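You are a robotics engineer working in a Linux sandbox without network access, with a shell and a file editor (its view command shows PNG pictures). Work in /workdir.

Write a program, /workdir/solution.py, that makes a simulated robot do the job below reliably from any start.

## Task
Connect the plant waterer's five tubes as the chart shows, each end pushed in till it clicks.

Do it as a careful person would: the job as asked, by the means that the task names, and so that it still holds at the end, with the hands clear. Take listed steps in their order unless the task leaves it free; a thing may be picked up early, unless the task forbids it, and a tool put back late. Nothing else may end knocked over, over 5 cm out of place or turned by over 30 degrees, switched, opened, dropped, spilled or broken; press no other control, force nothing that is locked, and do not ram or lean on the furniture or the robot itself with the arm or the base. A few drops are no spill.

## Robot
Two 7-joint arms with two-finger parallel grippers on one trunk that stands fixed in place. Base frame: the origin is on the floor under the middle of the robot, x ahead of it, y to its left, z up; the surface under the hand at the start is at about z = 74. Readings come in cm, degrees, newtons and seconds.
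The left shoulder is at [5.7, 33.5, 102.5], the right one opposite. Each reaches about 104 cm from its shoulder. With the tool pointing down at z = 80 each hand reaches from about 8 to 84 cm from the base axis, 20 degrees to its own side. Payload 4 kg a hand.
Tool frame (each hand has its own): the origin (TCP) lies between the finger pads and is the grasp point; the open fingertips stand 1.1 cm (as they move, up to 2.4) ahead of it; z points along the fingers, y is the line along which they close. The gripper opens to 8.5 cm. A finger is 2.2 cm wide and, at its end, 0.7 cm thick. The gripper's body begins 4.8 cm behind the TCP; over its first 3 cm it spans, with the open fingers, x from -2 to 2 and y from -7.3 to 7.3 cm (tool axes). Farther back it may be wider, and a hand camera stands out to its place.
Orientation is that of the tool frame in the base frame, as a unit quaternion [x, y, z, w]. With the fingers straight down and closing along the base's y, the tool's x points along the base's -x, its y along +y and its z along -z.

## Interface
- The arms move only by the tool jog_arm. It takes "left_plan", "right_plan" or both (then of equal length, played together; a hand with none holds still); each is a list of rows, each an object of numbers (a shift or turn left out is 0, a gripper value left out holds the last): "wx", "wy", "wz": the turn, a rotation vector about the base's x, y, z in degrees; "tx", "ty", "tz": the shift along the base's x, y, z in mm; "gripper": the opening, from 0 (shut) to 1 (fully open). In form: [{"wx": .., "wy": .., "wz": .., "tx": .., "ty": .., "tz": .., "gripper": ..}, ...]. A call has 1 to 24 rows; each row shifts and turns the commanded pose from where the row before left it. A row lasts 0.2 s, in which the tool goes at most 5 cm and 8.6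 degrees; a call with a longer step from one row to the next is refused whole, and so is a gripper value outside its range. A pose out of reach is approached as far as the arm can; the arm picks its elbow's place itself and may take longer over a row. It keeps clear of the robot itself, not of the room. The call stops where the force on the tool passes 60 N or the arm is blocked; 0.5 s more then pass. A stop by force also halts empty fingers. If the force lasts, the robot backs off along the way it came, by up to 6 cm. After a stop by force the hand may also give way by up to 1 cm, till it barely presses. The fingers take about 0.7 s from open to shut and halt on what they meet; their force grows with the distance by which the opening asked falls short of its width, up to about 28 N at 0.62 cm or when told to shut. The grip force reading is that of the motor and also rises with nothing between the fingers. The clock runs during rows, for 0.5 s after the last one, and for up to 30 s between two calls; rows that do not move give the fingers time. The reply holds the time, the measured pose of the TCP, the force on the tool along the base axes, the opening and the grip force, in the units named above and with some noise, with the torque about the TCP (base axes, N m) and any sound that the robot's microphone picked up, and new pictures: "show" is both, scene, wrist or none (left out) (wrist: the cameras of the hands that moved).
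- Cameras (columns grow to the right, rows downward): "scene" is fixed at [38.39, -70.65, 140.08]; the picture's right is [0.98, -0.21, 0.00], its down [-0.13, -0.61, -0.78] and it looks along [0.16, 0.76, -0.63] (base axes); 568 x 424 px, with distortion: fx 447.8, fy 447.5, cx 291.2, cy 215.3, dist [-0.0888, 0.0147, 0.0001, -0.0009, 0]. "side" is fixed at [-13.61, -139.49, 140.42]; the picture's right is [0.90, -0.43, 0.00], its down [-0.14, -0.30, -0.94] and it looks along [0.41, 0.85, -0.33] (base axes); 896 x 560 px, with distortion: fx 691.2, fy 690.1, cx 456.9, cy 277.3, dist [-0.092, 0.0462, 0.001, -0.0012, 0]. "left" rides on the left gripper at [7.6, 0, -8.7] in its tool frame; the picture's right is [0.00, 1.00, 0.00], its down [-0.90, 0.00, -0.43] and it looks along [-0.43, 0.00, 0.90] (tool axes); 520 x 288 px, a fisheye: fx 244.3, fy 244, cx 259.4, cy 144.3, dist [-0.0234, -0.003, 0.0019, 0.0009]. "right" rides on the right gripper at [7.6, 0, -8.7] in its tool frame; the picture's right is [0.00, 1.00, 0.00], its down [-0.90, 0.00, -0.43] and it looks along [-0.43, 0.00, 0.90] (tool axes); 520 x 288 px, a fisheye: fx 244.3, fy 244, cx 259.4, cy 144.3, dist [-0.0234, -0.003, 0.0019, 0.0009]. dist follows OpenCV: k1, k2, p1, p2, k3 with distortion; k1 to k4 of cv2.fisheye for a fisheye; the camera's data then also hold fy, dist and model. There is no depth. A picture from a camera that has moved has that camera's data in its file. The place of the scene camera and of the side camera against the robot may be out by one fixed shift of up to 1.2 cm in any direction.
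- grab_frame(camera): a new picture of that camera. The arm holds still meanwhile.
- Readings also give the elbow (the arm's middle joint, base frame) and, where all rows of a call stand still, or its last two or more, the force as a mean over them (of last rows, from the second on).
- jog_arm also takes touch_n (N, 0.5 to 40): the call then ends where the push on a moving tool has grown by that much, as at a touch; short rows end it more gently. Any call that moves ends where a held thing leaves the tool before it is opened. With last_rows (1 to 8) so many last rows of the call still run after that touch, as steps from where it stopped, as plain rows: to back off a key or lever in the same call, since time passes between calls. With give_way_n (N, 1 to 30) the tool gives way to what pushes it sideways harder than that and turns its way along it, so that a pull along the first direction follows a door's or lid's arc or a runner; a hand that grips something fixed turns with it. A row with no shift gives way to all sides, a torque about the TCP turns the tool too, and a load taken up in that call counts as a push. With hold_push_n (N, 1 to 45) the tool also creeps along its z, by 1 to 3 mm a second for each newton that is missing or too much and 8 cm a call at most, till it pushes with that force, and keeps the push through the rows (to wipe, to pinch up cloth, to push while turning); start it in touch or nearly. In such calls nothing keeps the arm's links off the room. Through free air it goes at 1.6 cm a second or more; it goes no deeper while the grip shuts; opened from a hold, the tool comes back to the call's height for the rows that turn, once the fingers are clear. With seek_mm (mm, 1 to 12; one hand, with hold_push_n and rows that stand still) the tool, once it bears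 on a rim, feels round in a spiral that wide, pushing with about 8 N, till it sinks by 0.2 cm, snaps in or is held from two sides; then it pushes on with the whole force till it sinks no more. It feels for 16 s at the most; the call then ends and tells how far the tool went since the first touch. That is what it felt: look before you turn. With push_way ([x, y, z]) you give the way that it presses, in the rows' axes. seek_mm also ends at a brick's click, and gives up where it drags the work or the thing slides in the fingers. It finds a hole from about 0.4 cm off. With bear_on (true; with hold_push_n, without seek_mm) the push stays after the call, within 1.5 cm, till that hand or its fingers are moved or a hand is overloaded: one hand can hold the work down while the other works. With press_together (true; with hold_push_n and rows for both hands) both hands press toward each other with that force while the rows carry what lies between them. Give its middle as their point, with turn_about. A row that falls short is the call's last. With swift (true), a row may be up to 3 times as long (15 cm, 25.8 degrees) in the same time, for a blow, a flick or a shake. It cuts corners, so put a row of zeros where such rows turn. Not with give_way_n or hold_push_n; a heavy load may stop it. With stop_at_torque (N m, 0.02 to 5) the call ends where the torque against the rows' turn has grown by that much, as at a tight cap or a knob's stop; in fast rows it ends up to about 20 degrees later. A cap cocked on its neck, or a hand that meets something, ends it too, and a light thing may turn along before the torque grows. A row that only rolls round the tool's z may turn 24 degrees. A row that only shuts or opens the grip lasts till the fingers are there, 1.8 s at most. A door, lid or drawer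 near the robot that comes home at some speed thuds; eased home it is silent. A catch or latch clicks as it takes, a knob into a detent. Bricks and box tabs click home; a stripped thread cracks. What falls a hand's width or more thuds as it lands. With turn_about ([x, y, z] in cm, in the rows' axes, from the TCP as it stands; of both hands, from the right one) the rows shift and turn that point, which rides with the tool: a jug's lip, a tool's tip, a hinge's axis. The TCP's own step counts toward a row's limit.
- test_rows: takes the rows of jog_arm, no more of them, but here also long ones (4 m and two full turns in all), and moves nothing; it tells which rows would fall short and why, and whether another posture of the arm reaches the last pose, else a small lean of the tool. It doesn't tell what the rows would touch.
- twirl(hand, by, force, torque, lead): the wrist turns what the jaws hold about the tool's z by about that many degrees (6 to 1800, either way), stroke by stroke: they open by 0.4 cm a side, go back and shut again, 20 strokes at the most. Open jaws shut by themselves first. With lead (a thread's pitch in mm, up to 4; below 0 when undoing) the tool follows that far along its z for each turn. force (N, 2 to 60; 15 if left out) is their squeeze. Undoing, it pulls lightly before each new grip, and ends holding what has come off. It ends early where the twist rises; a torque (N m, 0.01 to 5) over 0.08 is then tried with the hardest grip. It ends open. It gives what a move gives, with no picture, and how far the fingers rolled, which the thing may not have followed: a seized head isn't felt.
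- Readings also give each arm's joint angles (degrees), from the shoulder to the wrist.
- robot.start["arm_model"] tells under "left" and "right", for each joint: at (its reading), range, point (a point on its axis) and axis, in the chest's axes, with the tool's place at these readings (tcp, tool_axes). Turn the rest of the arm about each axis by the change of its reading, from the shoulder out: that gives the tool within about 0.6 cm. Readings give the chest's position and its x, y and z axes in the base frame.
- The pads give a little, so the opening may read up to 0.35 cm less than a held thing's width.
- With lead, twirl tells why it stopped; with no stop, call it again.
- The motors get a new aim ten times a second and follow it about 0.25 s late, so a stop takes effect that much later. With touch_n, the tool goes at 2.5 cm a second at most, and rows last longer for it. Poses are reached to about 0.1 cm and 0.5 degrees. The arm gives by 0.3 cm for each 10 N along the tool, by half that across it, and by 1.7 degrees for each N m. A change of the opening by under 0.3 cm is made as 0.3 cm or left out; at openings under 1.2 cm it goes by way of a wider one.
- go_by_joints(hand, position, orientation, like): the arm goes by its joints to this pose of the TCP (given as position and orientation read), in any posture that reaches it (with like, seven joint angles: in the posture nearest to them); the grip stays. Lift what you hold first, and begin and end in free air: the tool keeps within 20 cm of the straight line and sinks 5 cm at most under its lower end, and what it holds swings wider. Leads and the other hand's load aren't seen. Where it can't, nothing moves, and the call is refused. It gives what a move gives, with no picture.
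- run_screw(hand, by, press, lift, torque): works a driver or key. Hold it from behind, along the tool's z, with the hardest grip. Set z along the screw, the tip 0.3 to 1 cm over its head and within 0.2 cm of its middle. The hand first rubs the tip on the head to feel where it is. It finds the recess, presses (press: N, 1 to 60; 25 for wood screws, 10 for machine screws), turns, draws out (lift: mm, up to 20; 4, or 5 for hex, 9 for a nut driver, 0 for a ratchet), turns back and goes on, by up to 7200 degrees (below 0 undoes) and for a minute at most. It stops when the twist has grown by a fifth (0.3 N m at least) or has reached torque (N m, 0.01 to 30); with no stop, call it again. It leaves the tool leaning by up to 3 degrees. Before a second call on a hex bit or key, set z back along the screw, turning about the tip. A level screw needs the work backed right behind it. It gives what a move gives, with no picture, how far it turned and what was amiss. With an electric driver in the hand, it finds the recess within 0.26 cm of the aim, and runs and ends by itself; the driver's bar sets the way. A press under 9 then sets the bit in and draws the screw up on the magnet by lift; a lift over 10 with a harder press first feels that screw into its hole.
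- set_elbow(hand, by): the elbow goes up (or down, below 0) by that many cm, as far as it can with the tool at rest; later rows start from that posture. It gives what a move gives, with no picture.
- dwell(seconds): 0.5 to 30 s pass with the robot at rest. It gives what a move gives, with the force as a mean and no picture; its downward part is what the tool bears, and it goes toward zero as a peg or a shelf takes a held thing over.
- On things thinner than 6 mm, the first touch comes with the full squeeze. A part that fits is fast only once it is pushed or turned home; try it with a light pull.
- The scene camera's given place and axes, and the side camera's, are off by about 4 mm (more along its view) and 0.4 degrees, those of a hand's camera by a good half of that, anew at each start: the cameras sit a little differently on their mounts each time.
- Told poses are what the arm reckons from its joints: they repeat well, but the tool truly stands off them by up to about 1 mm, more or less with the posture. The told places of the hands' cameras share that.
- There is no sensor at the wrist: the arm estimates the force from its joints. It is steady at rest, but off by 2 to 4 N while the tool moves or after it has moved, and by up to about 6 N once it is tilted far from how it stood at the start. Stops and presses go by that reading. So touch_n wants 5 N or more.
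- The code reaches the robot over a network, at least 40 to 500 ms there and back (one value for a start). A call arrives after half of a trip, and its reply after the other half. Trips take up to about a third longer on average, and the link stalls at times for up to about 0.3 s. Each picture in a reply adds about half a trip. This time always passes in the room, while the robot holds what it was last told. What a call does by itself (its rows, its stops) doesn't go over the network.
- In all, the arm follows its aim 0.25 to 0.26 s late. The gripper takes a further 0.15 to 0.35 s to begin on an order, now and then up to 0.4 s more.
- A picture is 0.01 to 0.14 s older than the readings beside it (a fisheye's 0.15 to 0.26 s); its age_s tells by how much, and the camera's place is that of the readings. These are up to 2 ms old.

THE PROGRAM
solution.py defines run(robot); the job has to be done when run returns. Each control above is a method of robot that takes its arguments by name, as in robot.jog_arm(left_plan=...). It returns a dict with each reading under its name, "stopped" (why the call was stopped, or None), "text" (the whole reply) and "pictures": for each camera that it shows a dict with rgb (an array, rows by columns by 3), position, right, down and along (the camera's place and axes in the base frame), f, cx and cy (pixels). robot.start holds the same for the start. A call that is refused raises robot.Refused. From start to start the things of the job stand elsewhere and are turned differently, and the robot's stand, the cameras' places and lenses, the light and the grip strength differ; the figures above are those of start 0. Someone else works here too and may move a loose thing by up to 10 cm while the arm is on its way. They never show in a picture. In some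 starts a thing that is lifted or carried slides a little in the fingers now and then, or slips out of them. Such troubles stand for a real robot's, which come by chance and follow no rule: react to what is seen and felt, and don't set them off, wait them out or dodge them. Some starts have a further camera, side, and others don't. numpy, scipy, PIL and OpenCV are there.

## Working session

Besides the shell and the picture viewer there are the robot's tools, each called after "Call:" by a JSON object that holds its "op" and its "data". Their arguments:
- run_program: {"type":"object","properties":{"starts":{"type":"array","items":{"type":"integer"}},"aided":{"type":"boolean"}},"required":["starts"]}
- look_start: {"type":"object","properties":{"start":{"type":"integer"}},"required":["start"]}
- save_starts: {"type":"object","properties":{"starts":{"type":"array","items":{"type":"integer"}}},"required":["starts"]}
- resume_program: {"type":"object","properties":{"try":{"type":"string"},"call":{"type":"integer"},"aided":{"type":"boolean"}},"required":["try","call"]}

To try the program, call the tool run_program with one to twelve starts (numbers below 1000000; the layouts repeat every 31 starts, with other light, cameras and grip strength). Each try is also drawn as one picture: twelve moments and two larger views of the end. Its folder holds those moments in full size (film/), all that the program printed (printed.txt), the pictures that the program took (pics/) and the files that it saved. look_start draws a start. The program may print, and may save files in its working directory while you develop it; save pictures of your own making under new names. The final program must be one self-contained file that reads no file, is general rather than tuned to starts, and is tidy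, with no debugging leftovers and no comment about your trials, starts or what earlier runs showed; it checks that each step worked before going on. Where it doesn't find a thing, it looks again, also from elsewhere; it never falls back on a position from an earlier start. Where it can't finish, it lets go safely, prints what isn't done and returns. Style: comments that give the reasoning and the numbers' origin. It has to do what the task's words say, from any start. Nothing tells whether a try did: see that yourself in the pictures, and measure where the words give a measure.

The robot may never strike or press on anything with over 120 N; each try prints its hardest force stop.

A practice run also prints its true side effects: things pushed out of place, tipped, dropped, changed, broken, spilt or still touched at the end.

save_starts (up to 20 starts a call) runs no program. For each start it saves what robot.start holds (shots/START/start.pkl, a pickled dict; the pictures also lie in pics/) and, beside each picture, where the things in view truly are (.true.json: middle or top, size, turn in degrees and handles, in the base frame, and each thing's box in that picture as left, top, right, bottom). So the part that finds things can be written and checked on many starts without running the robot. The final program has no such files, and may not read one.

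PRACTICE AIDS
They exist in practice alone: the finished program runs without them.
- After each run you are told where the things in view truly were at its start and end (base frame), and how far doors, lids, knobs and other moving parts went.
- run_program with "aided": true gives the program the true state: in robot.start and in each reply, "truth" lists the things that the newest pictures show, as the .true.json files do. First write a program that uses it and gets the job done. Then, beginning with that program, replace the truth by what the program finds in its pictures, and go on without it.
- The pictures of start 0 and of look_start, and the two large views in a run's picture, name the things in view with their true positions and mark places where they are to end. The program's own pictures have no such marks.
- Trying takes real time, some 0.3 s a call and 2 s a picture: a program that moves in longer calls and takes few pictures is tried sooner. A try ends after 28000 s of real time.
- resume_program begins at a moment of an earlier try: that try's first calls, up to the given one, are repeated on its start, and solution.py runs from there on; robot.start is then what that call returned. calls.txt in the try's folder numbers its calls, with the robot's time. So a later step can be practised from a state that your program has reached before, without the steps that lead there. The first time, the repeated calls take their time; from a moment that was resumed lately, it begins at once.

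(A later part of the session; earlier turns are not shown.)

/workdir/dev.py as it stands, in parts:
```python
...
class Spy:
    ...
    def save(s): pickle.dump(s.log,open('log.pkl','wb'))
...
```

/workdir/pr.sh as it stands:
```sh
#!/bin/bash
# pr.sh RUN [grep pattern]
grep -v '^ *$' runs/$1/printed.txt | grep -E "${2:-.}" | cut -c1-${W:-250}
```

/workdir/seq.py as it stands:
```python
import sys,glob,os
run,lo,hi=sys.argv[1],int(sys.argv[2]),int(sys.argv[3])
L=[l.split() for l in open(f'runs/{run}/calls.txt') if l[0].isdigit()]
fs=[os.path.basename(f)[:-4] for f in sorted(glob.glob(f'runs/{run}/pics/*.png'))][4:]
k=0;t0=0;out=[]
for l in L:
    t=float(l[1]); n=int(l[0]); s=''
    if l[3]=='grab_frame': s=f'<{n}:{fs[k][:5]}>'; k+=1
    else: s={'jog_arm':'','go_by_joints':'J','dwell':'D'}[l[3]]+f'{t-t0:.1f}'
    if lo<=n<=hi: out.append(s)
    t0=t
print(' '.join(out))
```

```bash
cd /workdir && W=330 ./pr.sh 042_start134 'near|grasps|MISHAP' | sed -n 7,12p; python3 seq.py 042_start134 238 268; python3 - <<'EOF'
import pickle
L=pickle.load(open('runs/042_start134/log.pkl','rb'))
print(type(L),len(L)); 
for e in L[241:249]: print(str(e)[:600]); print()
EOF
```

```text
[242 528s] grasps [(array([33., 17.]), 90, (0.0, 2.8), 0.0), (array([33., 17.]), 55, (0.0, 2.8), 0.7), (array([33., 17.]), 90, (0.0, 1.9), 0.7), (array([33., 17.]), 45, (0.0, 2.8), 0.9), (array([33., 17.]), 90, (-1.2, 1.9), 0.9)]
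[245 538s] near 0.0 2.8 [32.96 17.14 74.7 ] [32.97 17.19 74.72] [ 1.    0.   -0.03] 0.99 true [33.2 17.3 74.7]
[247 545s] MISHAP the left hand has no hold of the plug l [33.02 16.87 77.31] F[-1.26  0.31  8.22] w1.12 q[ -2  41 -44 129  56  32  94] | r [ 41.93 -27.05 114.04] F[ 0.58 -0.36  0.46] w8.52 q[ -63   19  -77   84   -1   86 -104]
[259 564s] grasps [(array([33., 22.]), 90, (3.6, 1.9), 1.1), (array([33., 17.]), 55, (0.0, 1.9), 1.1), (array([33., 17.]), 45, (0.0, 1.9), 1.3), (array([33., 17.]), 55, (-1.2, 1.9), 1.4), (array([33., 17.]), 55, (1.2, 1.9), 1.4)]
[262 575s] near 3.6 1.9 [32.91 21.57 74.7 ] [32.98 21.61 74.69] [ 1.    0.01 -0.02] 1.0 true [33.2 21.7 74.7]
[335 739s] grasps [(array([38., 16.]), 90, (0.0, 2.8), 0.0), (array([35., 20.]), 90, (0.0, 2.8), 0.3), (array([38., 16.]), 90, (0.0, 1.9), 0.3), (array([38., 16.]), 90, (-1.2, 1.9), 0.6), (array([38., 16.]), 90, (1.2, 1.9), 0.6)]
J3.3 1.6 <240:280_l> 1.6 <242:282_l> 2.5 7.7 <245:286_l> 3.8 1.8 2.3 2.0 2.6 1.9 1.5 1.8 <254:295_l> 2.4 2.3 <257:299_l> 1.7 <259:301_l> 2.5 7.7 <262:304_l> 4.0 2.2 1.4 1.7 4.7 3.0
<class 'list'> 408
('jog_arm', {'left_plan': [{'tx': 0.24663141891785756, 'ty': -16.621731350266735, 'tz': 0.01666666666665151, 'wx': 0.03803054268838104, 'wy': 0.03836032171154965, 'wz': -0.059199121049965636, 'gripper': 0.32941176470588235}, {'tx': 0.493262837835573, 'ty': -33.24346270053347, 'tz': 0.033333333333445125, 'wx': 0.07594149488183435, 'wy': 0.07683782541503678, 'wz': -0.11839900503815462}, {'tx': 0.4932628378357151, 'ty': -33.24346270053347, 'tz': 0.03333333333330302, 'wx': 0.07578206678395523, 'wy': 0.07699409652087873, 'wz': -0.11839963643651166}, {'tx': 0.2466314189177865, 'ty': -16.621731350266

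('grab_frame', {'camera': 'left'}, {'stopped': None, 'text': 'taken', 'taken': '', 'truth': [{'name': 'blue tube', 'centre': [23.8, 19.4, 74.3], 'corners': [[18.3, 20.9, 74.2], [17.9, 17.3, 74.1], [31.2, 17.2, 74.7], [31.2, 21.6, 74.7]], 'top_z': 74.7}, {'name': 'blue tube connector', 'centre': [33.2, 21.6, 74.7], 'size': [1.4, 1.4, 4.2], 'yaw': -90.0, 'tilt': 90, 'foot_top_z': [74.0, 75.4]}, {'name': 'blue tube connector', 'centre': [33.2, 17.3, 74.7], 'size': [1.4, 1.4, 4.2], 'yaw': -90.0, 'tilt': 90, 'foot_top_z': [74.0, 75.4]}, {'name': 'black tube', 'centre': [33.1, 19.5, 74.7], 'corners'

('jog_arm', {'left_plan': [{'tx': 1.3422574270051513, 'ty': 2.832501476204712, 'tz': 0.050000000000096634, 'wx': -0.11489064757224378, 'wy': 0.6698904395159402, 'wz': -0.5391629667268004, 'gripper': 0.32941176470588235}, {'tx': 1.3422574270051513, 'ty': 2.832501476204712, 'tz': 0.049999999999954525, 'wx': -0.12118995420065645, 'wy': 0.6688473259019236, 'wz': -0.5390788213850425}]}, {'stopped': None, 'text': "time_s: 530.8\nleft_position: [33.24, 17.17, 101.01]\nleft_orientation: [0.002, 1.0, 0.0, -0.011]\nleft_contact_force: [-1.1, 1.3, -1.1]\nleft_ft_torque: [0.02, -0.25, 0.11]\nleft_width: 2

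('jog_arm', {'left_plan': [{'tx': -0.028638063666122093, 'ty': -0.018610947088362195, 'tz': -9.620593238703066, 'wx': 0.00019181568076942439, 'wy': 0.010681616892113882, 'wz': -0.002776051736059036}, {'tx': -0.05727612733217313, 'ty': -0.03722189417672439, 'tz': -19.24118647740599, 'wx': 0.0003820797217690853, 'wy': 0.021363270546105432, 'wz': -0.005552068997856864}, {'tx': -0.05727612733217313, 'ty': -0.03722189417675992, 'tz': -19.24118647740613, 'wx': 0.00038001088497091764, 'wy': 0.021363319578381876, 'wz': -0.005552022324854665}, {'tx': -0.05727612733217313, 'ty': -0.03722189417672439, 't

('grab_frame', {'camera': 'left'}, {'stopped': None, 'text': 'taken', 'taken': '', 'truth': [{'name': 'blue tube', 'centre': [23.8, 19.4, 74.3], 'corners': [[18.3, 20.9, 74.2], [17.9, 17.3, 74.1], [31.2, 17.2, 74.7], [31.2, 21.6, 74.7]], 'top_z': 74.7}, {'name': 'blue tube connector', 'centre': [33.2, 21.6, 74.7], 'size': [1.4, 1.4, 4.2], 'yaw': -90.0, 'tilt': 90, 'foot_top_z': [74.0, 75.4]}, {'name': 'blue tube connector', 'centre': [33.2, 17.3, 74.7], 'size': [1.4, 1.4, 4.2], 'yaw': -90.0, 'tilt': 90, 'foot_top_z': [74.0, 75.4]}, {'name': 'black tube', 'centre': [33.1, 19.5, 74.7], 'corners'

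('jog_arm', {'left_plan': [{'tx': -0.030422408169314963, 'ty': 0.018829545869394337, 'tz': -4.378282166079117, 'wx': 0.014987288761214483, 'wy': -0.016601860946004996, 'wz': 0.03249464004780053}, {'tx': -0.06084481633855887, 'ty': 0.03765909173875315, 'tz': -8.756564332158234, 'wx': 0.029946021279594705, 'wy': -0.03322765394112099, 'wz': 0.06499021274086948}, {'tx': -0.06084481633855887, 'ty': 0.03765909173875315, 'tz': -8.756564332158092, 'wx': 0.029907948539196715, 'wy': -0.033259567359898795, 'wz': 0.06499142148232923}, {'tx': -0.06084481633855887, 'ty': 0.037659091738788675, 'tz': -8.75656

('jog_arm', {'left_plan': [{'gripper': 0.0}]}, {'stopped': None, 'text': "time_s: 544.7\nleft_position: [33.02, 16.87, 77.31]\nleft_orientation: [0.004, 1.0, -0.002, -0.01]\nleft_contact_force: [-2.1, -1.3, 14.5]\nleft_mean force: [-1.26, 0.31, 8.22]\nleft_ft_torque: [-0.07, -0.09, 0.12]\nleft_width: 1.12\nleft_finger_force: 28.8\nleft_joint angles: [-1.5, 41.2, -43.9, 129.0, 55.9, 32.4, 94.3]\nleft_elbow: [33.29, 34.41, 134.39]\nright_position: [41.93, -27.05, 114.04]\nright_orientation: [-0.685, 0.708, 0.122, 0.125]\nright_contact_force: [0.3, -0.4, 0.5]\nright_mean force: [0.58, -0.36, 0.46

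('jog_arm', {'left_plan': [{'gripper': 0.32941176470588235}]}, {'stopped': None, 'text': "time_s: 547.0\nleft_position: [33.09, 16.83, 77.73]\nleft_orientation: [0.004, 1.0, -0.003, -0.007]\nleft_contact_force: [-0.5, 1.0, -1.5]\nleft_mean force: [-0.54, 1.0, -1.15]\nleft_ft_torque: [-0.01, -0.02, -0.03]\nleft_width: 2.8\nleft_finger_force: 0.0\nleft_joint angles: [-1.8, 40.6, -44.5, 129.0, 55.4, 32.7, 94.7]\nleft_elbow: [32.99, 34.6, 134.71]\nright_position: [41.96, -27.03, 114.03]\nright_orientation: [-0.685, 0.708, 0.122, 0.125]\nright_contact_force: [0.5, -0.8, 1.3]\nright_mean force: [0.4
```

```bash
cd /workdir && python3 - <<'EOF'
import pickle
L=pickle.load(open('runs/042_start134/log.pkl','rb'))
for e in L[246:248]: print(e[2]['stopped'], e[2]['text'][:330].replace('\n',' | ')); print([(t['name'],t['centre'],t.get('tilt')) for t in e[2].get('truth',[])][:8])
from PIL import Image
d='runs/042_start134/pics/'
im=Image.new('RGB',(1040,864))
im.paste(Image.open(d+'286_left.png').resize((1040,576),Image.BICUBIC),(0,0)); im.paste(Image.open(d+'282_left.png'),(0,576)); im.paste(Image.open(d+'304_left.png'),(520,576)); im.save('tmp/a.png')
EOF
```

```text
None time_s: 542.9 | left_position: [33.05, 17.14, 76.69] | left_orientation: [0.002, 1.0, 0.001, -0.012] | left_contact_force: [0.2, 2.3, -0.8] | left_ft_torque: [-0.04, 0.01, 0.11] | left_width: 2.8 | left_finger_force: 0.1 | left_joint angles: [-1.0, 42.0, -42.9, 129.0, 56.8, 32.0, 93.7] | left_elbow: [33.81, 34.19, 134.0] | right_position: [41.96,
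[('blue tube', [23.8, 19.4, 74.3], None), ('blue tube connector', [33.2, 21.6, 74.7], 90), ('blue tube connector', [33.2, 17.3, 74.7], 90), ('black tube', [33.1, 19.5, 74.7], None), ('black tube connector', [42.7, 19.7, 74.7], 90), ('black tube connector', [41.7, 15.4, 74.7], 90), ('green tube', [46.4, -14.8, 90.9], None), ('green tube connector', [41.5, -14.6, 80.7], 0)]
None time_s: 544.7 | left_position: [33.02, 16.87, 77.31] | left_orientation: [0.004, 1.0, -0.002, -0.01] | left_contact_force: [-2.1, -1.3, 14.5] | left_mean force: [-1.26, 0.31, 8.22] | left_ft_torque: [-0.07, -0.09, 0.12] | left_width: 1.12 | left_finger_force: 28.8 | left_joint angles: [-1.5, 41.2, -43.9, 129.0, 55.9, 32.4, 94.3] | left_elbow: [33
[('blue tube', [23.8, 19.2, 74.7], None), ('blue tube connector', [33.2, 21.5, 74.7], 90), ('blue tube connector', [33.2, 16.9, 74.7], 90), ('black tube', [33.2, 19.7, 75.1], None), ('black tube connector', [42.7, 19.8, 74.7], 90), ('black tube connector', [41.7, 15.4, 74.8], 85), ('green tube', [46.4, -14.8, 90.9], None), ('green tube connector', [41.5, -14.6, 80.7], 0)]
```

View /workdir/tmp/a.png

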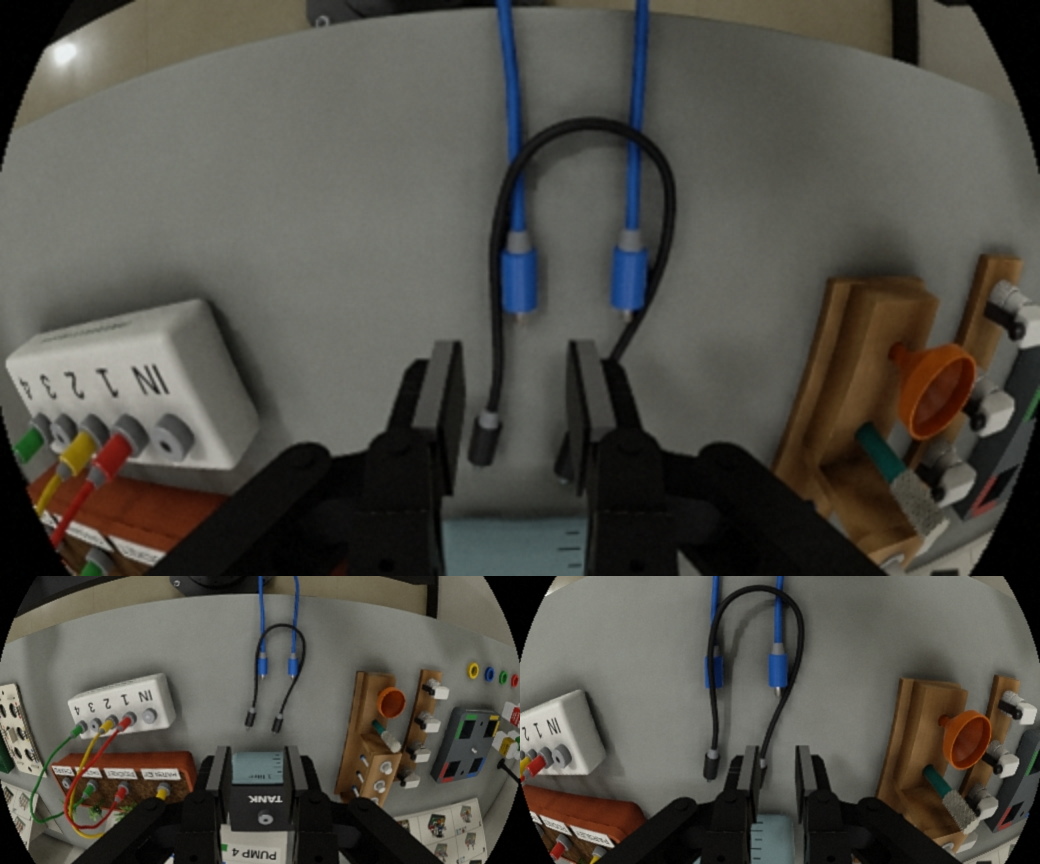

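```bash
cd /workdir && W=330 ./pr.sh 042_start134 'found'; python3 seq.py 042_start134 232 240; for d in runs/026* runs/042*; do grep -h '\] found' $d/printed.txt | python3 -c "
import sys,re
o=[]
for l in sys.stdin:
    m=re.findall(r\"'(\w+)': \(array\([^)]*\), [\d.]+, ([\d.]+)\)\",l)
    if len(m)>1: o.append(','.join(f'{c[:3]}{u}' for c,u in m))
print('$d'[5:],' | '.join(o))"; done
```

```text
[15 32s] found {'red': (array([ 35.82, -22.4 ]), 1.0, 0.0), 'yellow': (array([ 35.62, -36.47]), 1.0, 0.0)}
[88 186s] found {'yellow': (array([ 35.58, -36.39]), 1.0, 0.0)}
[162 350s] found {'green': (array([38.64,  7.17]), 1.0, 0.0), 'blue': (array([32.79, 17.14]), 1.0, 0.83), 'black': (array([41.28, 15.39]), 1.0, 0.95)}
[236 517s] found {'blue': (array([32.85, 21.57]), 1.0, 0.62), 'black': (array([41.28, 15.4 ]), 1.0, 1.0)}
[254 557s] found {'blue': (array([32.74, 21.59]), 1.0, 1.0), 'black': (array([41.39, 15.67]), 1.0, 1.0)}
[328 716s] found {'black': (array([37.49, 16.02]), 1.0, 0.0)}
J3.0 1.8 J2.0 1.6 <236:276_l> 2.5 J3.3 1.6 <240:280_l>
026_start125 red0.59,yel0.69 | gre0.0,blu0.0,bla0.03 | blu0.0,bla0.0
026_start127 red0.0,yel0.0 | gre0.0,blu0.57,bla0.05 | blu0.5,bla0.01
026_start128 red0.01,yel0.0 | gre0.0,blu0.9,bla1.0 | blu0.99,bla1.0
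026_start129 red0.0,yel0.0 | gre0.0,blu0.0,bla0.0 | blu0.0,bla0.0
026_start131 red0.07,yel0.0,gre0.0 | yel0.0,gre0.0 | gre0.0,blu0.06,bla0.3 | blu0.0,bla0.14
026_start132 red0.07,yel0.0 | gre0.0,blu0.0,bla0.0 | blu0.0,bla0.0
026_start133 red0.0,yel0.0 | gre0.0,blu0.41,bla0.64 | blu0.39,bla0.67
026_start134 red0.0,yel0.0 | gre0.0,blu0.76,bla1.0 | blu0.63,bla0.98 | blu0.78,bla1.0
026_start138 red0.0,yel0.0 | gre0.0,blu0.03,bla0.48 | blu0.0,bla0.47
026_start143 red0.23,yel0.72 | gre1.0,blu0.49,bla0.95 | gre0.61,bla0.65
026_start149 red0.71,yel0.91 | gre0.62,blu0.01,bla0.04 | gre0.72,bla0.26
026_start152 red0.07,yel0.0 | gre0.0,blu0.0,bla0.0 | blu0.0,bla0.0
042_start134 red0.0,yel0.0 | gre0.0,blu0.83,bla0.95 | blu0.62,bla1.0 | blu1.0,bla1.0
042_start168 red0.0,yel0.0 | gre0.47,blu0.0,bla0.87 | gre0.63,bla0.96
042_start184 red0.05,yel0.0 | gre0.0,blu0.0,bla0.01 | blu0.0,bla0.0
042_start199 red0.0,yel0.0 | gre0.53,blu0.08,bla0.93 | gre0.56,bla0.82
```

```bash
cd /workdir && python3 final.py && cp solution.py old/final_043.py && grep -c "dbg\|truth" solution.py
```

```text
unused in port_outline {'_view'}
unused def run
1448 lines
0
```

Call:
{"op": "run_program", "data": {"starts": [211,214,215,220,221,224,225,226,227,230,231,236]}}

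```text
start 211: the program ran to its end; ended at 873 s after 388 calls; force stops 0; side effects: none; picture: runs/043_start211/film.png
truly, at the start (base frame, cm): blue tube middle [33.4, 32.6, 74.4]; blue tube connector middle [42.1, 36.5, 74.7], turned -79.0 degrees; blue tube connector middle [43.1, 32.2, 74.7], turned -79.0 degrees; black tube middle [39.5, 27.0, 74.4]; black tube connector middle [48.9, 29.2, 74.7], turned -90.0 degrees; black tube connector middle [48.9, 24.8, 74.7], turned -90.0 degrees; green tube middle [29.2, 23.8, 74.4]; green tube connector middle [38.6, 22.9, 74.8], turned -111.0 degrees; green tube connector middle [37.4, 18.1, 74.7], turned -114.0 degrees; red tube middle [39.2, -18.9, 74.8]; red tube connector middle [46.9, -13.6, 74.7], turned 133.0 degrees; red tube connector middle [47.7, -15.9, 74.8], turned 102.0 degrees; yellow tube middle [35.0, -20.1, 74.6]; yellow tube connector middle [44.3, -21.6, 74.7], turned -111.0 degrees; yellow tube connector middle [43.6, -24.3, 74.7], turned -104.0 degrees; dip tube middle [53.8, 45.5, 79.9], turned 90.0 degrees
truly, at the end (base frame, cm): blue tube middle [52.5, -6.1, 89.4]; blue tube connector middle [57.9, -14.5, 83.0], turned 141.0 degrees; blue tube connector middle [46.8, -0.7, 80.7], turned 120.0 degrees; black tube middle [53.3, 18.2, 90.5]; black tube connector middle [46.2, 10.7, 80.7], turned 69.0 degrees; black tube connector middle [60.0, 28.1, 86.3], turned 29.0 degrees; green tube middle [51.6, -5.3, 91.0]; green tube connector middle [47.0, -4.5, 80.7], turned -31.0 degrees; green tube connector middle [57.8, -6.4, 83.0], turned -6.0 degrees; red tube middle [51.7, 4.1, 90.9]; red tube connector middle [46.4, 6.8, 80.8], turned 41.0 degrees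; red tube connector middle [57.7, 1.9, 82.9], turned 6.0 degrees; yellow tube middle [51.3, 6.3, 90.8]; yellow tube connector middle [57.6, 10.1, 82.9], turned -175.0 degrees; yellow tube connector middle [46.6, 3.1, 80.7], turned -147.0 degrees; dip tube middle [50.2, 45.5, 79.9], turned 90.0 degrees
All five tubes are connected; each end clicked.

start 214: the program ran to its end; ended at 810 s after 387 calls; force stops 0; side effects: none; picture: runs/043_start214/film.png
truly, at the start (base frame, cm): blue tube middle [39.4, 27.1, 74.4]; blue tube connector middle [49.1, 27.5, 74.7], turned -101.0 degrees; blue tube connector middle [48.2, 23.2, 74.7], turned -101.0 degrees; black tube middle [37.2, 14.9, 74.4]; black tube connector middle [46.3, 18.4, 74.7], turned -83.0 degrees; black tube connector middle [46.8, 14.0, 74.7], turned -82.0 degrees; green tube middle [32.9, 0.0, 74.3]; green tube connector middle [41.8, 4.0, 74.7], turned -79.0 degrees; green tube connector middle [42.6, -0.3, 74.7], turned -79.0 degrees; red tube middle [34.9, -21.6, 74.3]; red tube connector middle [43.9, -19.5, 74.9], turned 110.0 degrees; red tube connector middle [43.9, -22.6, 74.7], turned 76.0 degrees; yellow tube middle [36.4, -30.1, 74.4]; yellow tube connector middle [45.8, -31.6, 74.7], turned -114.0 degrees; yellow tube connector middle [44.3, -35.9, 74.7], turned -113.0 degrees; drip pump middle [51.6, -6.9, 76.8], turned -90.0 degrees
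truly, at the end (base frame, cm): blue tube middle [57.8, -16.6, 90.4]; blue tube connector middle [63.2, -23.7, 82.9], turned 135.0 degrees; blue tube connector middle [52.8, -10.7, 80.7], turned 115.0 degrees; black tube middle [58.4, 8.4, 90.9]; black tube connector middle [52.8, 0.7, 80.7], turned 69.0 degrees; black tube connector middle [63.7, 18.5, 86.3], turned 34.0 degrees; green tube middle [58.0, -13.7, 90.8]; green tube connector middle [63.3, -15.5, 82.9], turned 139.0 degrees; green tube connector middle [52.7, -14.5, 80.7], turned 117.0 degrees; red tube middle [57.1, -5.2, 90.7]; red tube connector middle [63.4, -7.3, 82.9], turned -131.0 degrees; red tube connector middle [52.8, -3.1, 80.7], turned -116.0 degrees; yellow tube middle [58.0, -3.9, 90.7]; yellow tube connector middle [52.7, -6.9, 80.7], turned 65.0 degrees; yellow tube connector middle [63.4, 0.9, 82.9], turned 41.0 degrees; dip tube middle [55.2, 35.5, 79.9], turned 90.0 degrees
All five tubes are connected; each end clicked.

start 215: the program ran to its end; ended at 814 s after 387 calls; force stops 0; side effects: none; picture: runs/043_start215/film.png
truly, at the start (base frame, cm): blue tube middle [32.5, 29.5, 74.3]; blue tube connector middle [41.3, 33.5, 74.7], turned -79.0 degrees; blue tube connector middle [42.2, 29.2, 74.7], turned -79.0 degrees; black tube middle [40.4, 20.1, 74.4]; black tube connector middle [48.5, 25.5, 74.7], turned -69.0 degrees; black tube connector middle [50.0, 21.4, 74.7], turned -69.0 degrees; green tube middle [41.7, 12.9, 74.4]; green tube connector middle [51.1, 14.9, 74.7], turned -91.0 degrees; green tube connector middle [51.0, 10.5, 74.7], turned -91.0 degrees; red tube middle [32.2, -15.8, 74.3]; red tube connector middle [41.2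, -12.1, 74.7], turned -81.0 degrees; red tube connector middle [41.8, -16.5, 74.7], turned -81.0 degrees; yellow tube middle [42.1, -31.2, 74.4]; yellow tube connector middle [50.1, -25.6, 74.7], turned -68.0 degrees; yellow tube connector middle [51.7, -29.7, 74.7], turned -68.0 degrees; sealed water tank middle [64.7, 22.5, 79.6], turned -99.0 degrees
truly, at the end (base frame, cm): blue tube middle [57.1, -12.6, 90.2]; blue tube connector middle [62.8, -19.8, 82.9], turned 136.0 degrees; blue tube connector middle [52.6, -6.1, 80.7], turned 122.0 degrees; black tube middle [58.6, 12.7, 90.7]; black tube connector middle [51.6, 5.4, 80.8], turned 81.0 degrees; black tube connector middle [65.2, 22.4, 86.3], turned 33.0 degrees; green tube middle [57.5, -10.3, 91.0]; green tube connector middle [52.9, -9.8, 80.7], turned -30.0 degrees; green tube connector middle [62.7, -11.6, 82.9], turned -10.0 degrees; red tube middle [56.8, -1.4, 90.7]; red tube connector middle [52.0, 1.5, 80.7], turned 73.0 degrees; red tube connector middle [62.6, -3.4, 82.9], turned 44.0 degrees; yellow tube middle [56.7, 1.1, 90.9]; yellow tube connector middle [62.5, 4.8, 82.9], turned -174.0 degrees; yellow tube connector middle [52.3, -2.2, 80.7], turned -142.0 degrees; dip tube middle [55.2, 40.5, 79.9], turned 90.0 degrees
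All five tubes are connected; each end clicked.

start 220: the program ran to its end; ended at 1064 s after 470 calls; force stops 0; side effects: none; picture: runs/043_start220/film.png
truly, at the start (base frame, cm): blue tube middle [41.4, 34.6, 74.4]; blue tube connector middle [50.6, 32.0, 74.7], turned -118.0 degrees; blue tube connector middle [49.7, 30.4, 74.7], turned -105.0 degrees; black tube middle [35.9, 22.7, 75.9]; black tube connector middle [45.0, 25.0, 74.9], turned 134.0 degrees; black tube connector middle [44.7, 20.0, 74.7], turned 69.0 degrees; green tube middle [32.7, 15.0, 74.3]; green tube connector middle [42.3, 14.3, 74.7], turned -107.0 degrees; green tube connector middle [41.0, 10.1, 74.7], turned -107.0 degrees; red tube middle [37.9, -22.4, 74.4]; red tube connector middle [45.6, -16.5, 74.7], turned -66.0 degrees; red tube connector middle [47.4, -20.6, 74.7], turned -66.0 degrees; yellow tube middle [43.8, -29.5, 74.4]; yellow tube connector middle [53.3, -28.0, 74.7], turned -94.0 degrees; yellow tube connector middle [53.0, -32.4, 74.7], turned -94.0 degrees; dip tube middle [55.2, 40.5, 79.9], turned 90.0 degrees
truly, at the end (base frame, cm): blue tube middle [55.7, -13.2, 89.9]; blue tube connector middle [62.1, -21.2, 83.0], turned 137.0 degrees; blue tube connector middle [50.4, -5.8, 80.7], turned 117.0 degrees; black tube middle [58.2, 9.5, 91.1]; black tube connector middle [50.1, 5.6, 80.8], turned 69.0 degrees; black tube connector middle [67.0, 16.1, 86.3], turned 30.0 degrees; green tube middle [56.4, -10.7, 90.8]; green tube connector middle [50.6, -9.6, 80.7], turned -34.0 degrees; green tube connector middle [62.3, -13.0, 82.9], turned -4.0 degrees; red tube middle [55.6, -1.4, 90.7]; red tube connector middle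 [62.4, -4.8, 82.9], turned -178.0 degrees; red tube connector middle [50.2, 1.7, 80.8], turned -148.0 degrees; yellow tube middle [56.3, -0.5, 90.7]; yellow tube connector middle [50.3, -2.1, 80.7], turned 66.0 degrees; yellow tube connector middle [62.5, 3.4, 82.9], turned 42.0 degrees; dip tube middle [55.2, 40.5, 79.9], turned 90.0 degrees
black tube: the hanging plug isn't in sight
black tube: the hanging plug isn't in sight
black tube: the hanging plug isn't in sight
blue tube: the left hand has no hold of the plug
All five tubes are connected; each end clicked.

start 221: the program ran to its end; ended at 911 s after 384 calls; force stops 0; side effects: none; picture: runs/043_start221/film.png
truly, at the start (base frame, cm): blue tube middle [46.2, 33.1, 74.5]; blue tube connector middle [54.5, 38.1, 74.7], turned -71.0 degrees; blue tube connector middle [55.8, 34.0, 74.7], turned -71.0 degrees; black tube middle [42.2, 28.2, 74.4]; black tube connector middle [51.6, 31.2, 74.7], turned -85.0 degrees; black tube connector middle [51.6, 25.5, 74.7], turned -92.0 degrees; green tube middle [36.5, 17.9, 74.4]; green tube connector middle [45.8, 20.7, 74.7], turned -86.0 degrees; green tube connector middle [46.1, 16.3, 74.7], turned -86.0 degrees; red tube middle [38.4, -15.4, 74.4]; red tube connector middle [45.7, -9.3, 74.7], turned -64.0 degrees; red tube connector middle [47.5, -12.3, 74.7], turned -58.0 degrees; yellow tube middle [38.2, -24.5, 74.6]; yellow tube connector middle [46.8, -21.0, 74.7], turned 119.0 degrees; yellow tube connector middle [47.2, -25.0, 74.8], turned 78.0 degrees; dip tube middle [55.2, 45.5, 79.9], turned 90.0 degrees
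truly, at the end (base frame, cm): blue tube middle [59.3, -5.5, 90.2]; blue tube connector middle [64.0, -13.1, 82.9], turned 139.0 degrees; blue tube connector middle [53.4, -0.1, 80.7], turned 121.0 degrees; black tube middle [60.4, 16.9, 91.0]; black tube connector middle [52.8, 11.3, 80.7], turned 72.0 degrees; black tube connector middle [68.0, 25.2, 86.3], turned 31.0 degrees; green tube middle [57.6, -4.6, 91.0]; green tube connector middle [53.7, -3.8, 80.7], turned -31.0 degrees; green tube connector middle [63.5, -4.9, 82.9], turned 1.0 degrees; red tube middle [57.3, 4.9, 90.7]; red tube connector middle [53.0, 7.5, 80.8], turned 70.0 degrees; red tube connector middle [63.1, 3.3, 82.9], turned 48.0 degrees; yellow tube middle [57.9, 6.2, 90.8]; yellow tube connector middle [53.2, 3.7, 80.7], turned 46.0 degrees; yellow tube connector middle [62.6, 11.4, 83.0], turned 2.0 degrees; dip tube middle [55.2, 45.5, 79.9], turned 90.0 degrees
All five tubes are connected; each end clicked.

start 224: the program ran to its end; ended at 853 s after 387 calls; force stops 0; side effects: none; picture: runs/043_start224/film.png
truly, at the start (base frame, cm): blue tube middle [43.4, 43.4, 74.4]; blue tube connector middle [53.1, 43.5, 74.7], turned -103.0 degrees; blue tube connector middle [52.0, 39.2, 74.7], turned -103.0 degrees; black tube middle [31.5, 31.6, 74.4]; black tube connector middle [41.1, 32.8, 74.7], turned -97.0 degrees; black tube connector middle [40.6, 28.4, 74.7], turned -97.0 degrees; green tube middle [28.8, 6.2, 74.3]; green tube connector middle [36.4, 12.2, 74.7], turned -65.0 degrees; green tube connector middle [38.2, 8.2, 74.7], turned -65.0 degrees; red tube middle [35.3, -3.4, 74.5]; red tube connector middle [44.3, -4.1, 74.9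], turned 96.0 degrees; red tube connector middle [43.9, -6.7, 74.7], turned 62.0 degrees; yellow tube middle [37.3, -16.8, 74.4]; yellow tube connector middle [46.6, -18.2, 74.7], turned -112.0 degrees; yellow tube connector middle [45.9, -21.0, 74.7], turned -104.0 degrees; dip tube middle [53.8, 50.5, 79.9], turned 90.0 degrees
truly, at the end (base frame, cm): blue tube middle [53.2, -2.2, 90.4]; blue tube connector middle [58.0, -9.7, 82.9], turned 135.0 degrees; blue tube connector middle [49.1, 4.2, 80.7], turned 117.0 degrees; black tube middle [55.3, 21.2, 91.3]; black tube connector middle [49.1, 15.7, 80.7], turned 62.0 degrees; black tube connector middle [61.8, 29.6, 86.3], turned 24.0 degrees; green tube middle [53.6, 0.6, 90.9]; green tube connector middle [58.3, -1.5, 82.9], turned 135.0 degrees; green tube connector middle [49.1, 0.4, 80.7], turned 119.0 degrees; red tube middle [52.9, 9.3, 90.7]; red tube connector middle [58.6, 6.7, 82.9], turned -138.0 degrees; red tube connector middle [49.1, 11.8, 80.7], turned -116.0 degrees; yellow tube middle [54.0, 10.4, 90.8]; yellow tube connector middle [49.1, 8.0, 80.7], turned 66.0 degrees; yellow tube connector middle [58.9, 14.9, 82.9], turned 35.0 degrees; sealed water tank middle [61.3, 29.6, 79.6], turned -88.0 degrees
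All five tubes are connected; each end clicked.

start 225: the program ran to its end; ended at 825 s after 385 calls; force stops 0; side effects: none; picture: runs/043_start225/film.png
truly, at the start (base frame, cm): blue tube middle [44.6, 27.2, 74.4]; blue tube connector middle [54.1, 28.4, 74.7], turned -96.0 degrees; blue tube connector middle [53.7, 24.0, 74.7], turned -96.0 degrees; black tube middle [35.6, 20.4, 74.4]; black tube connector middle [45.2, 21.7, 74.7], turned -96.0 degrees; black tube connector middle [44.7, 17.3, 74.7], turned -96.0 degrees; green tube middle [33.7, 10.4, 74.4]; green tube connector middle [43.4, 11.2, 74.7], turned -99.0 degrees; green tube connector middle [42.7, 6.9, 74.7], turned -99.0 degrees; red tube middle [27.3, -27.0, 74.4]; red tube connector middle [35.4, -21.7, 74.7], turned -70.0 degrees; red tube connector middle [36.9, -25.9, 74.7], turned -70.0 degrees; yellow tube middle [26.6, -37.8, 74.4]; yellow tube connector middle [34.3, -32.0, 74.7], turned -67.0 degrees; yellow tube connector middle [36.1, -36.1, 74.7], turned -67.0 degrees; sealed water tank middle [57.6, 13.7, 79.6], turned -88.0 degrees
truly, at the end (base frame, cm): blue tube middle [46.0, -17.2, 90.1]; blue tube connector middle [52.2, -24.9, 83.0], turned 118.0 degrees; blue tube connector middle [41.2, -10.3, 80.7], turned 109.0 degrees; black tube middle [49.6, 6.2, 90.9]; black tube connector middle [41.4, 1.2, 80.7], turned 65.0 degrees; black tube connector middle [58.0, 13.7, 86.3], turned 30.0 degrees; green tube middle [46.7, -15.1, 90.9]; green tube connector middle [41.1, -14.0, 80.7], turned -31.0 degrees; green tube connector middle [52.7, -16.7, 82.9], turned -9.0 degrees; red tube middle [47.0, -6.0, 90.6]; red tube connector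 middle [41.4, -2.7, 80.7], turned 62.0 degrees; red tube connector middle [53.3, -8.5, 82.9], turned 32.0 degrees; yellow tube middle [46.9, -4.0, 90.7]; yellow tube connector middle [41.3, -6.4, 80.7], turned 64.0 degrees; yellow tube connector middle [53.8, -0.3, 82.9], turned 35.0 degrees; dip tube middle [45.2, 35.5, 79.9], turned 90.0 degrees
All five tubes are connected; each end clicked.

start 226: the program ran to its end; ended at 922 s after 387 calls; force stops 0; side effects: none; picture: runs/043_start226/film.png
truly, at the start (base frame, cm): blue tube middle [33.7, 39.9, 74.3]; blue tube connector middle [42.7, 36.5, 74.7], turned -123.0 degrees; blue tube connector middle [40.3, 32.9, 74.7], turned -124.0 degrees; black tube middle [31.8, 27.1, 73.7]; black tube connector middle [42.0, 27.6, 74.8], turned 106.0 degrees; black tube connector middle [37.8, 35.1, 75.7], turned 125.0 degrees; green tube middle [42.3, 19.3, 74.4]; green tube connector middle [51.9, 21.0, 74.7], turned -92.0 degrees; green tube connector middle [51.5, 16.7, 74.7], turned -93.0 degrees; red tube middle [39.9, -13.3, 74.4]; red tube connector middle [49.1, -10.4, 74.7], turned -86.0 degrees; red tube connector middle [49.4, -14.8, 74.7], turned -86.0 degrees; yellow tube middle [41.9, -20.9, 74.4]; yellow tube connector middle [51.6, -20.1, 74.7], turned -98.0 degrees; yellow tube connector middle [50.9, -24.4, 74.7], turned -98.0 degrees; dip tube middle [55.2, 45.5, 79.9], turned 90.0 degrees
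truly, at the end (base frame, cm): blue tube middle [58.0, -7.1, 90.3]; blue tube connector middle [61.8, -14.9, 82.9], turned 132.0 degrees; blue tube connector middle [52.9, -1.3, 80.7], turned 116.0 degrees; black tube middle [59.8, 16.4, 91.0]; black tube connector middle [68.0, 24.1, 86.3], turned -151.0 degrees; black tube connector middle [52.6, 10.1, 80.7], turned -116.0 degrees; green tube middle [56.6, -6.1, 91.0]; green tube connector middle [53.0, -5.1, 80.7], turned -33.0 degrees; green tube connector middle [62.1, -6.7, 82.9], turned -4.0 degrees; red tube middle [56.6, 4.0, 90.9]; red tube connector middle [62.3, 1.5, 82.9], turned -177.0 degrees; red tube connector middle [52.6, 6.3, 80.7], turned -147.0 degrees; yellow tube middle [57.6, 5.0, 90.8]; yellow tube connector middle [52.7, 2.5, 80.7], turned 64.0 degrees; yellow tube connector middle [62.6, 9.7, 82.9], turned 35.0 degrees; dip tube middle [55.2, 45.5, 79.9], turned 90.0 degrees
All five tubes are connected; each end clicked.

start 227: the program ran to its end; ended at 830 s after 389 calls; force stops 0; side effects: none; picture: runs/043_start227/film.png
truly, at the start (base frame, cm): blue tube middle [23.8, 19.4, 74.3]; blue tube connector middle [33.2, 21.6, 74.7], turned -90.0 degrees; blue tube connector middle [33.2, 17.2, 74.7], turned -90.0 degrees; black tube middle [33.1, 19.5, 74.7]; black tube connector middle [42.7, 19.7, 74.7], turned -103.0 degrees; black tube connector middle [41.7, 15.4, 74.7], turned -103.0 degrees; green tube middle [30.7, 12.1, 74.4]; green tube connector middle [40.3, 11.3, 74.7], turned -108.0 degrees; green tube connector middle [39.0, 7.1, 74.7], turned -108.0 degrees; red tube middle [26.5, -23.3, 74.4]; red tube connector middle [36.1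, -22.2, 74.7], turned -96.0 degrees; red tube connector middle [35.6, -26.6, 74.7], turned -97.0 degrees; yellow tube middle [28.2, -30.6, 74.4]; yellow tube connector middle [37.8, -32.3, 74.7], turned -114.0 degrees; yellow tube connector middle [35.9, -36.3, 74.7], turned -113.0 degrees; sealed water tank middle [52.9, 17.8, 79.6], turned -89.0 degrees
truly, at the end (base frame, cm): blue tube middle [46.5, -16.9, 90.1]; blue tube connector middle [40.9, -10.9, 80.7], turned -20.0 degrees; blue tube connector middle [53.7, -23.4, 82.9], turned 8.0 degrees; black tube middle [46.7, 7.8, 90.5]; black tube connector middle [39.3, 0.4, 80.7], turned 84.0 degrees; black tube connector middle [53.4, 17.8, 86.3], turned 32.0 degrees; green tube middle [46.8, -14.6, 90.9]; green tube connector middle [41.5, -14.6, 80.7], turned -27.0 degrees; green tube connector middle [53.1, -15.3, 82.9], turned 0.0 degrees; red tube middle [45.4, -5.1, 90.7]; red tube connector middle [52.5, -7.1, 82.9], turned -169.0 degrees; red tube connector middle [39.8, -3.4, 80.7], turned -133.0 degrees; yellow tube middle [46.3, -4.1, 90.6]; yellow tube connector middle [40.4, -7.1, 80.8], turned 76.0 degrees; yellow tube connector middle [51.9, 1.1, 82.9], turned 52.0 degrees; dip tube middle [45.2, 35.5, 79.9], turned 90.0 degrees
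All five tubes are connected; each end clicked.

start 230: the program ran to its end; ended at 852 s after 388 calls; force stops 0; side effects: none; picture: runs/043_start230/film.png
truly, at the start (base frame, cm): blue tube middle [23.1, 31.1, 74.4]; blue tube connector middle [29.3, 38.4, 74.7], turned -54.0 degrees; blue tube connector middle [31.9, 34.9, 74.7], turned -54.0 degrees; black tube middle [32.3, 24.6, 74.4]; black tube connector middle [40.4, 29.0, 74.7], turned -65.0 degrees; black tube connector middle [42.3, 25.0, 74.7], turned -65.0 degrees; green tube middle [25.1, 18.2, 74.4]; green tube connector middle [34.0, 22.0, 74.7], turned -80.0 degrees; green tube connector middle [34.8, 17.7, 74.7], turned -80.0 degrees; red tube middle [28.4, -10.7, 74.4]; red tube connector middle [38.1, -10.6, 74.7], turned -103.0 degrees; red tube connector middle [37.1, -14.8, 74.7], turned -102.0 degrees; yellow tube middle [27.7, -22.9, 74.4]; yellow tube connector middle [37.0, -20.3, 74.7], turned -88.0 degrees; yellow tube connector middle [37.2, -24.7, 74.7], turned -88.0 degrees; herb trough middle [48.6, -2.7, 79.6], turned -89.0 degrees
truly, at the end (base frame, cm): blue tube middle [41.9, -6.1, 89.3]; blue tube connector middle [47.2, -15.0, 83.0], turned 134.0 degrees; blue tube connector middle [36.1, 0.1, 80.7], turned 119.0 degrees; black tube middle [43.9, 15.6, 90.8]; black tube connector middle [35.6, 11.5, 80.7], turned 63.0 degrees; black tube connector middle [52.9, 22.8, 86.3], turned 26.0 degrees; green tube middle [41.0, -4.9, 90.9]; green tube connector middle [36.4, -3.7, 80.7], turned -32.0 degrees; green tube connector middle [47.1, -6.9, 82.9], turned -6.0 degrees; red tube middle [40.6, 4.6, 90.7]; red tube connector middle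 [46.9, 1.4, 82.9], turned -178.0 degrees; red tube connector middle [35.8, 7.7, 80.7], turned -144.0 degrees; yellow tube middle [41.3, 5.5, 90.8]; yellow tube connector middle [35.9, 3.9, 80.7], turned 69.0 degrees; yellow tube connector middle [46.7, 9.5, 82.9], turned 42.0 degrees; sealed water tank middle [52.4, 22.9, 79.6], turned -97.0 degrees
All five tubes are connected; each end clicked.

start 231: the program ran to its end; ended at 836 s after 384 calls; force stops 0; side effects: none; picture: runs/043_start231/film.png
truly, at the start (base frame, cm): blue tube middle [36.8, 17.9, 74.5]; blue tube connector middle [46.1, 21.4, 74.7], turned -81.0 degrees; blue tube connector middle [46.2, 16.8, 74.8], turned -82.0 degrees; black tube middle [46.2, 16.6, 74.4]; black tube connector middle [55.7, 18.1, 74.7], turned -94.0 degrees; black tube connector middle [55.4, 13.9, 74.7], turned -93.0 degrees; green tube middle [31.7, 7.5, 74.2]; green tube connector middle [40.8, 10.9, 74.7], turned -83.0 degrees; green tube connector middle [41.3, 6.5, 74.7], turned -83.0 degrees; red tube middle [43.7, -24.7, 74.4]; red tube connector middle [52.6, -21.0, 74.7], turned -81.0 degrees; red tube connector middle [53.3, -25.4, 74.7], turned -81.0 degrees; yellow tube middle [41.9, -39.8, 74.4]; yellow tube connector middle [49.0, -33.1, 74.7], turned -60.0 degrees; yellow tube connector middle [51.2, -36.9, 74.7], turned -60.0 degrees; mini funnel middle [46.2, 35.5, 78.0], turned 90.0 degrees
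truly, at the end (base frame, cm): blue tube middle [55.7, -16.4, 90.3]; blue tube connector middle [50.6, -10.8, 80.7], turned -39.0 degrees; blue tube connector middle [61.8, -22.9, 82.9], turned -5.0 degrees; black tube middle [59.7, 7.2, 90.8]; black tube connector middle [52.6, 0.5, 80.7], turned 57.0 degrees; black tube connector middle [67.0, 16.2, 86.3], turned 32.0 degrees; green tube middle [55.8, -13.8, 90.7]; green tube connector middle [62.2, -14.7, 82.9], turned 134.0 degrees; green tube connector middle [49.9, -14.5, 80.7], turned 105.0 degrees; red tube middle [56.4, -4.5, 90.9]; red tube connector middle [62.5, -6.5, 82.9], turned -177.0 degrees; red tube connector middle [51.9, -3.3, 80.7], turned -155.0 degrees; yellow tube middle [57.2, -3.8, 90.6]; yellow tube connector middle [51.3, -7.0, 80.7], turned 57.0 degrees; yellow tube connector middle [62.9, 1.7, 82.9], turned 40.0 degrees; dip tube middle [55.2, 35.5, 79.9], turned 90.0 degrees
All five tubes are connected; each end clicked.

start 236: the program ran to its end; ended at 773 s after 384 calls; force stops 0; side effects: none; picture: runs/043_start236/film.png
truly, at the start (base frame, cm): blue tube middle [32.6, 32.3, 74.8]; blue tube connector middle [40.5, 37.5, 74.7], turned -65.0 degrees; blue tube connector middle [42.4, 33.5, 74.7], turned -65.0 degrees; black tube middle [24.7, 29.7, 74.4]; black tube connector middle [34.3, 28.8, 74.7], turned -109.0 degrees; black tube connector middle [32.9, 24.6, 74.7], turned -109.0 degrees; green tube middle [36.2, 27.0, 74.4]; green tube connector middle [45.2, 23.3, 74.7], turned -126.0 degrees; green tube connector middle [42.6, 19.8, 74.7], turned -126.0 degrees; red tube middle [23.2, -17.0, 74.5]; red tube connector middle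 [30.1, -10.2, 74.8], turned -58.0 degrees; red tube connector middle [32.2, -13.7, 74.7], turned -57.0 degrees; yellow tube middle [25.6, -17.0, 74.6]; yellow tube connector middle [34.8, -20.2, 74.7], turned -122.0 degrees; yellow tube connector middle [32.4, -23.7, 74.7], turned -121.0 degrees; dip tube middle [45.2, 45.5, 79.9], turned 90.0 degrees
truly, at the end (base frame, cm): blue tube middle [47.6, -6.5, 89.6]; blue tube connector middle [53.1, -14.5, 83.0], turned 121.0 degrees; blue tube connector middle [42.7, -0.9, 80.7], turned 112.0 degrees; black tube middle [49.1, 16.7, 91.0]; black tube connector middle [56.4, 24.9, 86.3], turned -119.0 degrees; black tube connector middle [42.2, 10.5, 80.7], turned -65.0 degrees; green tube middle [47.4, -4.7, 90.9]; green tube connector middle [53.0, -6.3, 82.9], turned 137.0 degrees; green tube connector middle [42.8, -4.7, 80.7], turned 117.0 degrees; red tube middle [46.9, 3.9, 90.7]; red tube connector middle [42.3, 6.7, 80.7], turned 70.0 degrees; red tube connector middle [52.7, 1.9, 82.9], turned 46.0 degrees; yellow tube middle [46.8, 6.2, 90.9]; yellow tube connector middle [52.5, 10.1, 82.9], turned -177.0 degrees; yellow tube connector middle [42.5, 2.9, 80.7], turned -147.0 degrees; dip tube middle [45.2, 45.5, 79.9], turned 90.0 degrees
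All five tubes are connected; each end clicked.
```

```bash
cd /workdir; python3 seq.py 043_start220 225 400 | fold -w 230; ls runs/043_start220 runs/043_start220/film
```

```text
1.2 1.9 2.2 2.6 J2.7 1.6 1.4 <232:270_l> J14.8 1.1 J2.4 1.6 <237:276_l> 1.6 <239:278_l> 3.1 7.6 <242:281_l> 3.8 1.3 1.7 2.6 2.9 2.0 3.7 J5.7 1.1 D2.6 <253:293_r> 1.5 <255:295_r> 3.0 1.4 D2.7 <259:299_r> 1.4 <261:301_r> 2.6 1.2 D2.
7 <265:306_r> 1.3 <267:308_r> 2.9 1.2 D2.7 <271:312_r> 1.4 <273:314_r> 2.9 1.2 D2.7 <277:318_r> 1.4 <279:320_r> 3.2 1.5 D2.6 <283:325_r> 1.3 <285:327_r> J7.9 1.1 17.2 1.5 1.7 2.2 2.2 1.4 J9.9 1.8 <296:339_l> 1.7 J10.8 1.6 <300:343
_l> 1.5 <302:346_l> 2.7 7.6 <305:349_l> 3.7 1.3 1.6 3.0 2.9 2.0 3.2 J5.3 1.1 D2.7 <316:361_r> 1.3 <318:363_r> 3.2 <320:365_r> 3.8 <322:367_r> 2.1 1.6 <325:370_r> 1.7 2.7 1.9 1.2 J9.0 1.1 D2.6 <333:379_l> 1.4 <335:381_l> 2.6 <337:3
83_l> 3.7 <339:385_l> 1.9 1.7 <342:388_l> 1.8 3.9 <345:391_r> 1.9 2.1 <348:394_r> <349:395_l> 1.8 <351:397_r> <352:398_l> 1.9 <354:400_r> <355:401_l> 1.8 1.2 1.9 4.0 1.2 4.1 1.3 1.9 2.0 2.4 1.6 J13.9 1.5 <369:416_l> J13.8 1.1 J16.
5 1.5 <374:422_l> J18.0 1.0 <377:425_l> 2.8 7.7 <380:429_l> 3.8 2.1 1.3 1.2 1.7 2.6 1.5 1.5 1.4 <390:439_l> 1.6 1.7 <393:442_l> 1.5 <395:444_l> 2.6 7.6 <398:447_l> 3.8 2.1
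runs/043_start220:
calls.txt
film
film.png
pics
printed.txt
solution.py

runs/043_start220/film:
00_0s.png
01_46s.png
02_79s.png
03_125s.png
04_180s.png
05_233s.png
06_345s.png
07_429s.png
08_593s.png
09_816s.png
10_913s.png
11_1064s.png
```

View /workdir/runs/043_start220/film.png

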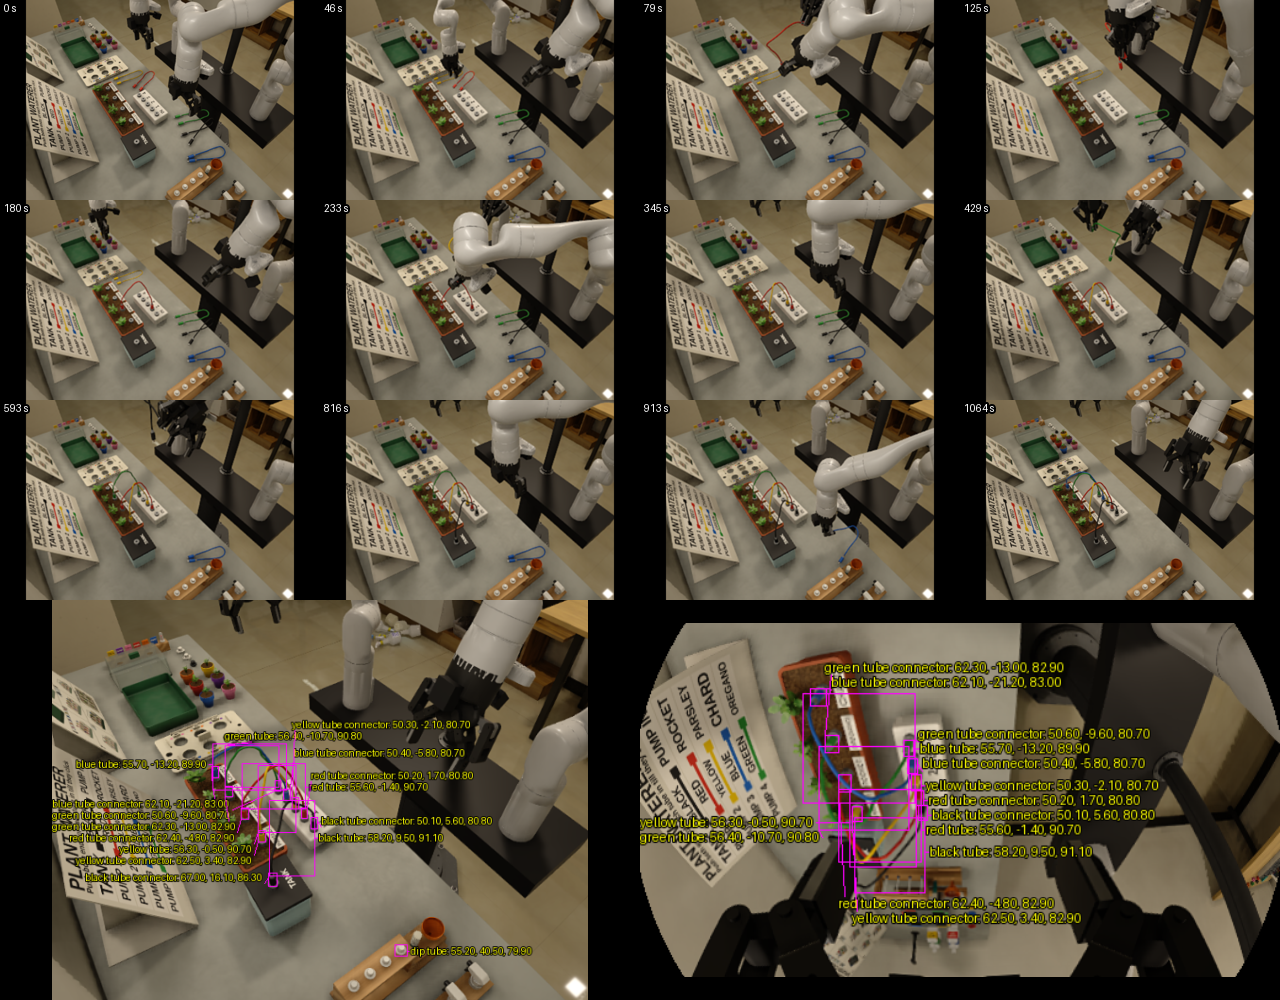

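```bash
cd /workdir && python3 - <<'EOF'
from PIL import Image
d='runs/043_start220/pics/'
ns=['281_left','293_right','299_right','327_right','349_left','363_right','429_left','447_left']
im=Image.new('RGB',(1040,288*4))
for k,n in enumerate(ns): im.paste(Image.open(d+n+'.png'),(520*(k%2),288*(k//2)))
im.save('tmp/a.png')
Image.open('runs/043_start220/film/08_593s.png').save('tmp/b.png')
EOF
```

```text
(no output)
```

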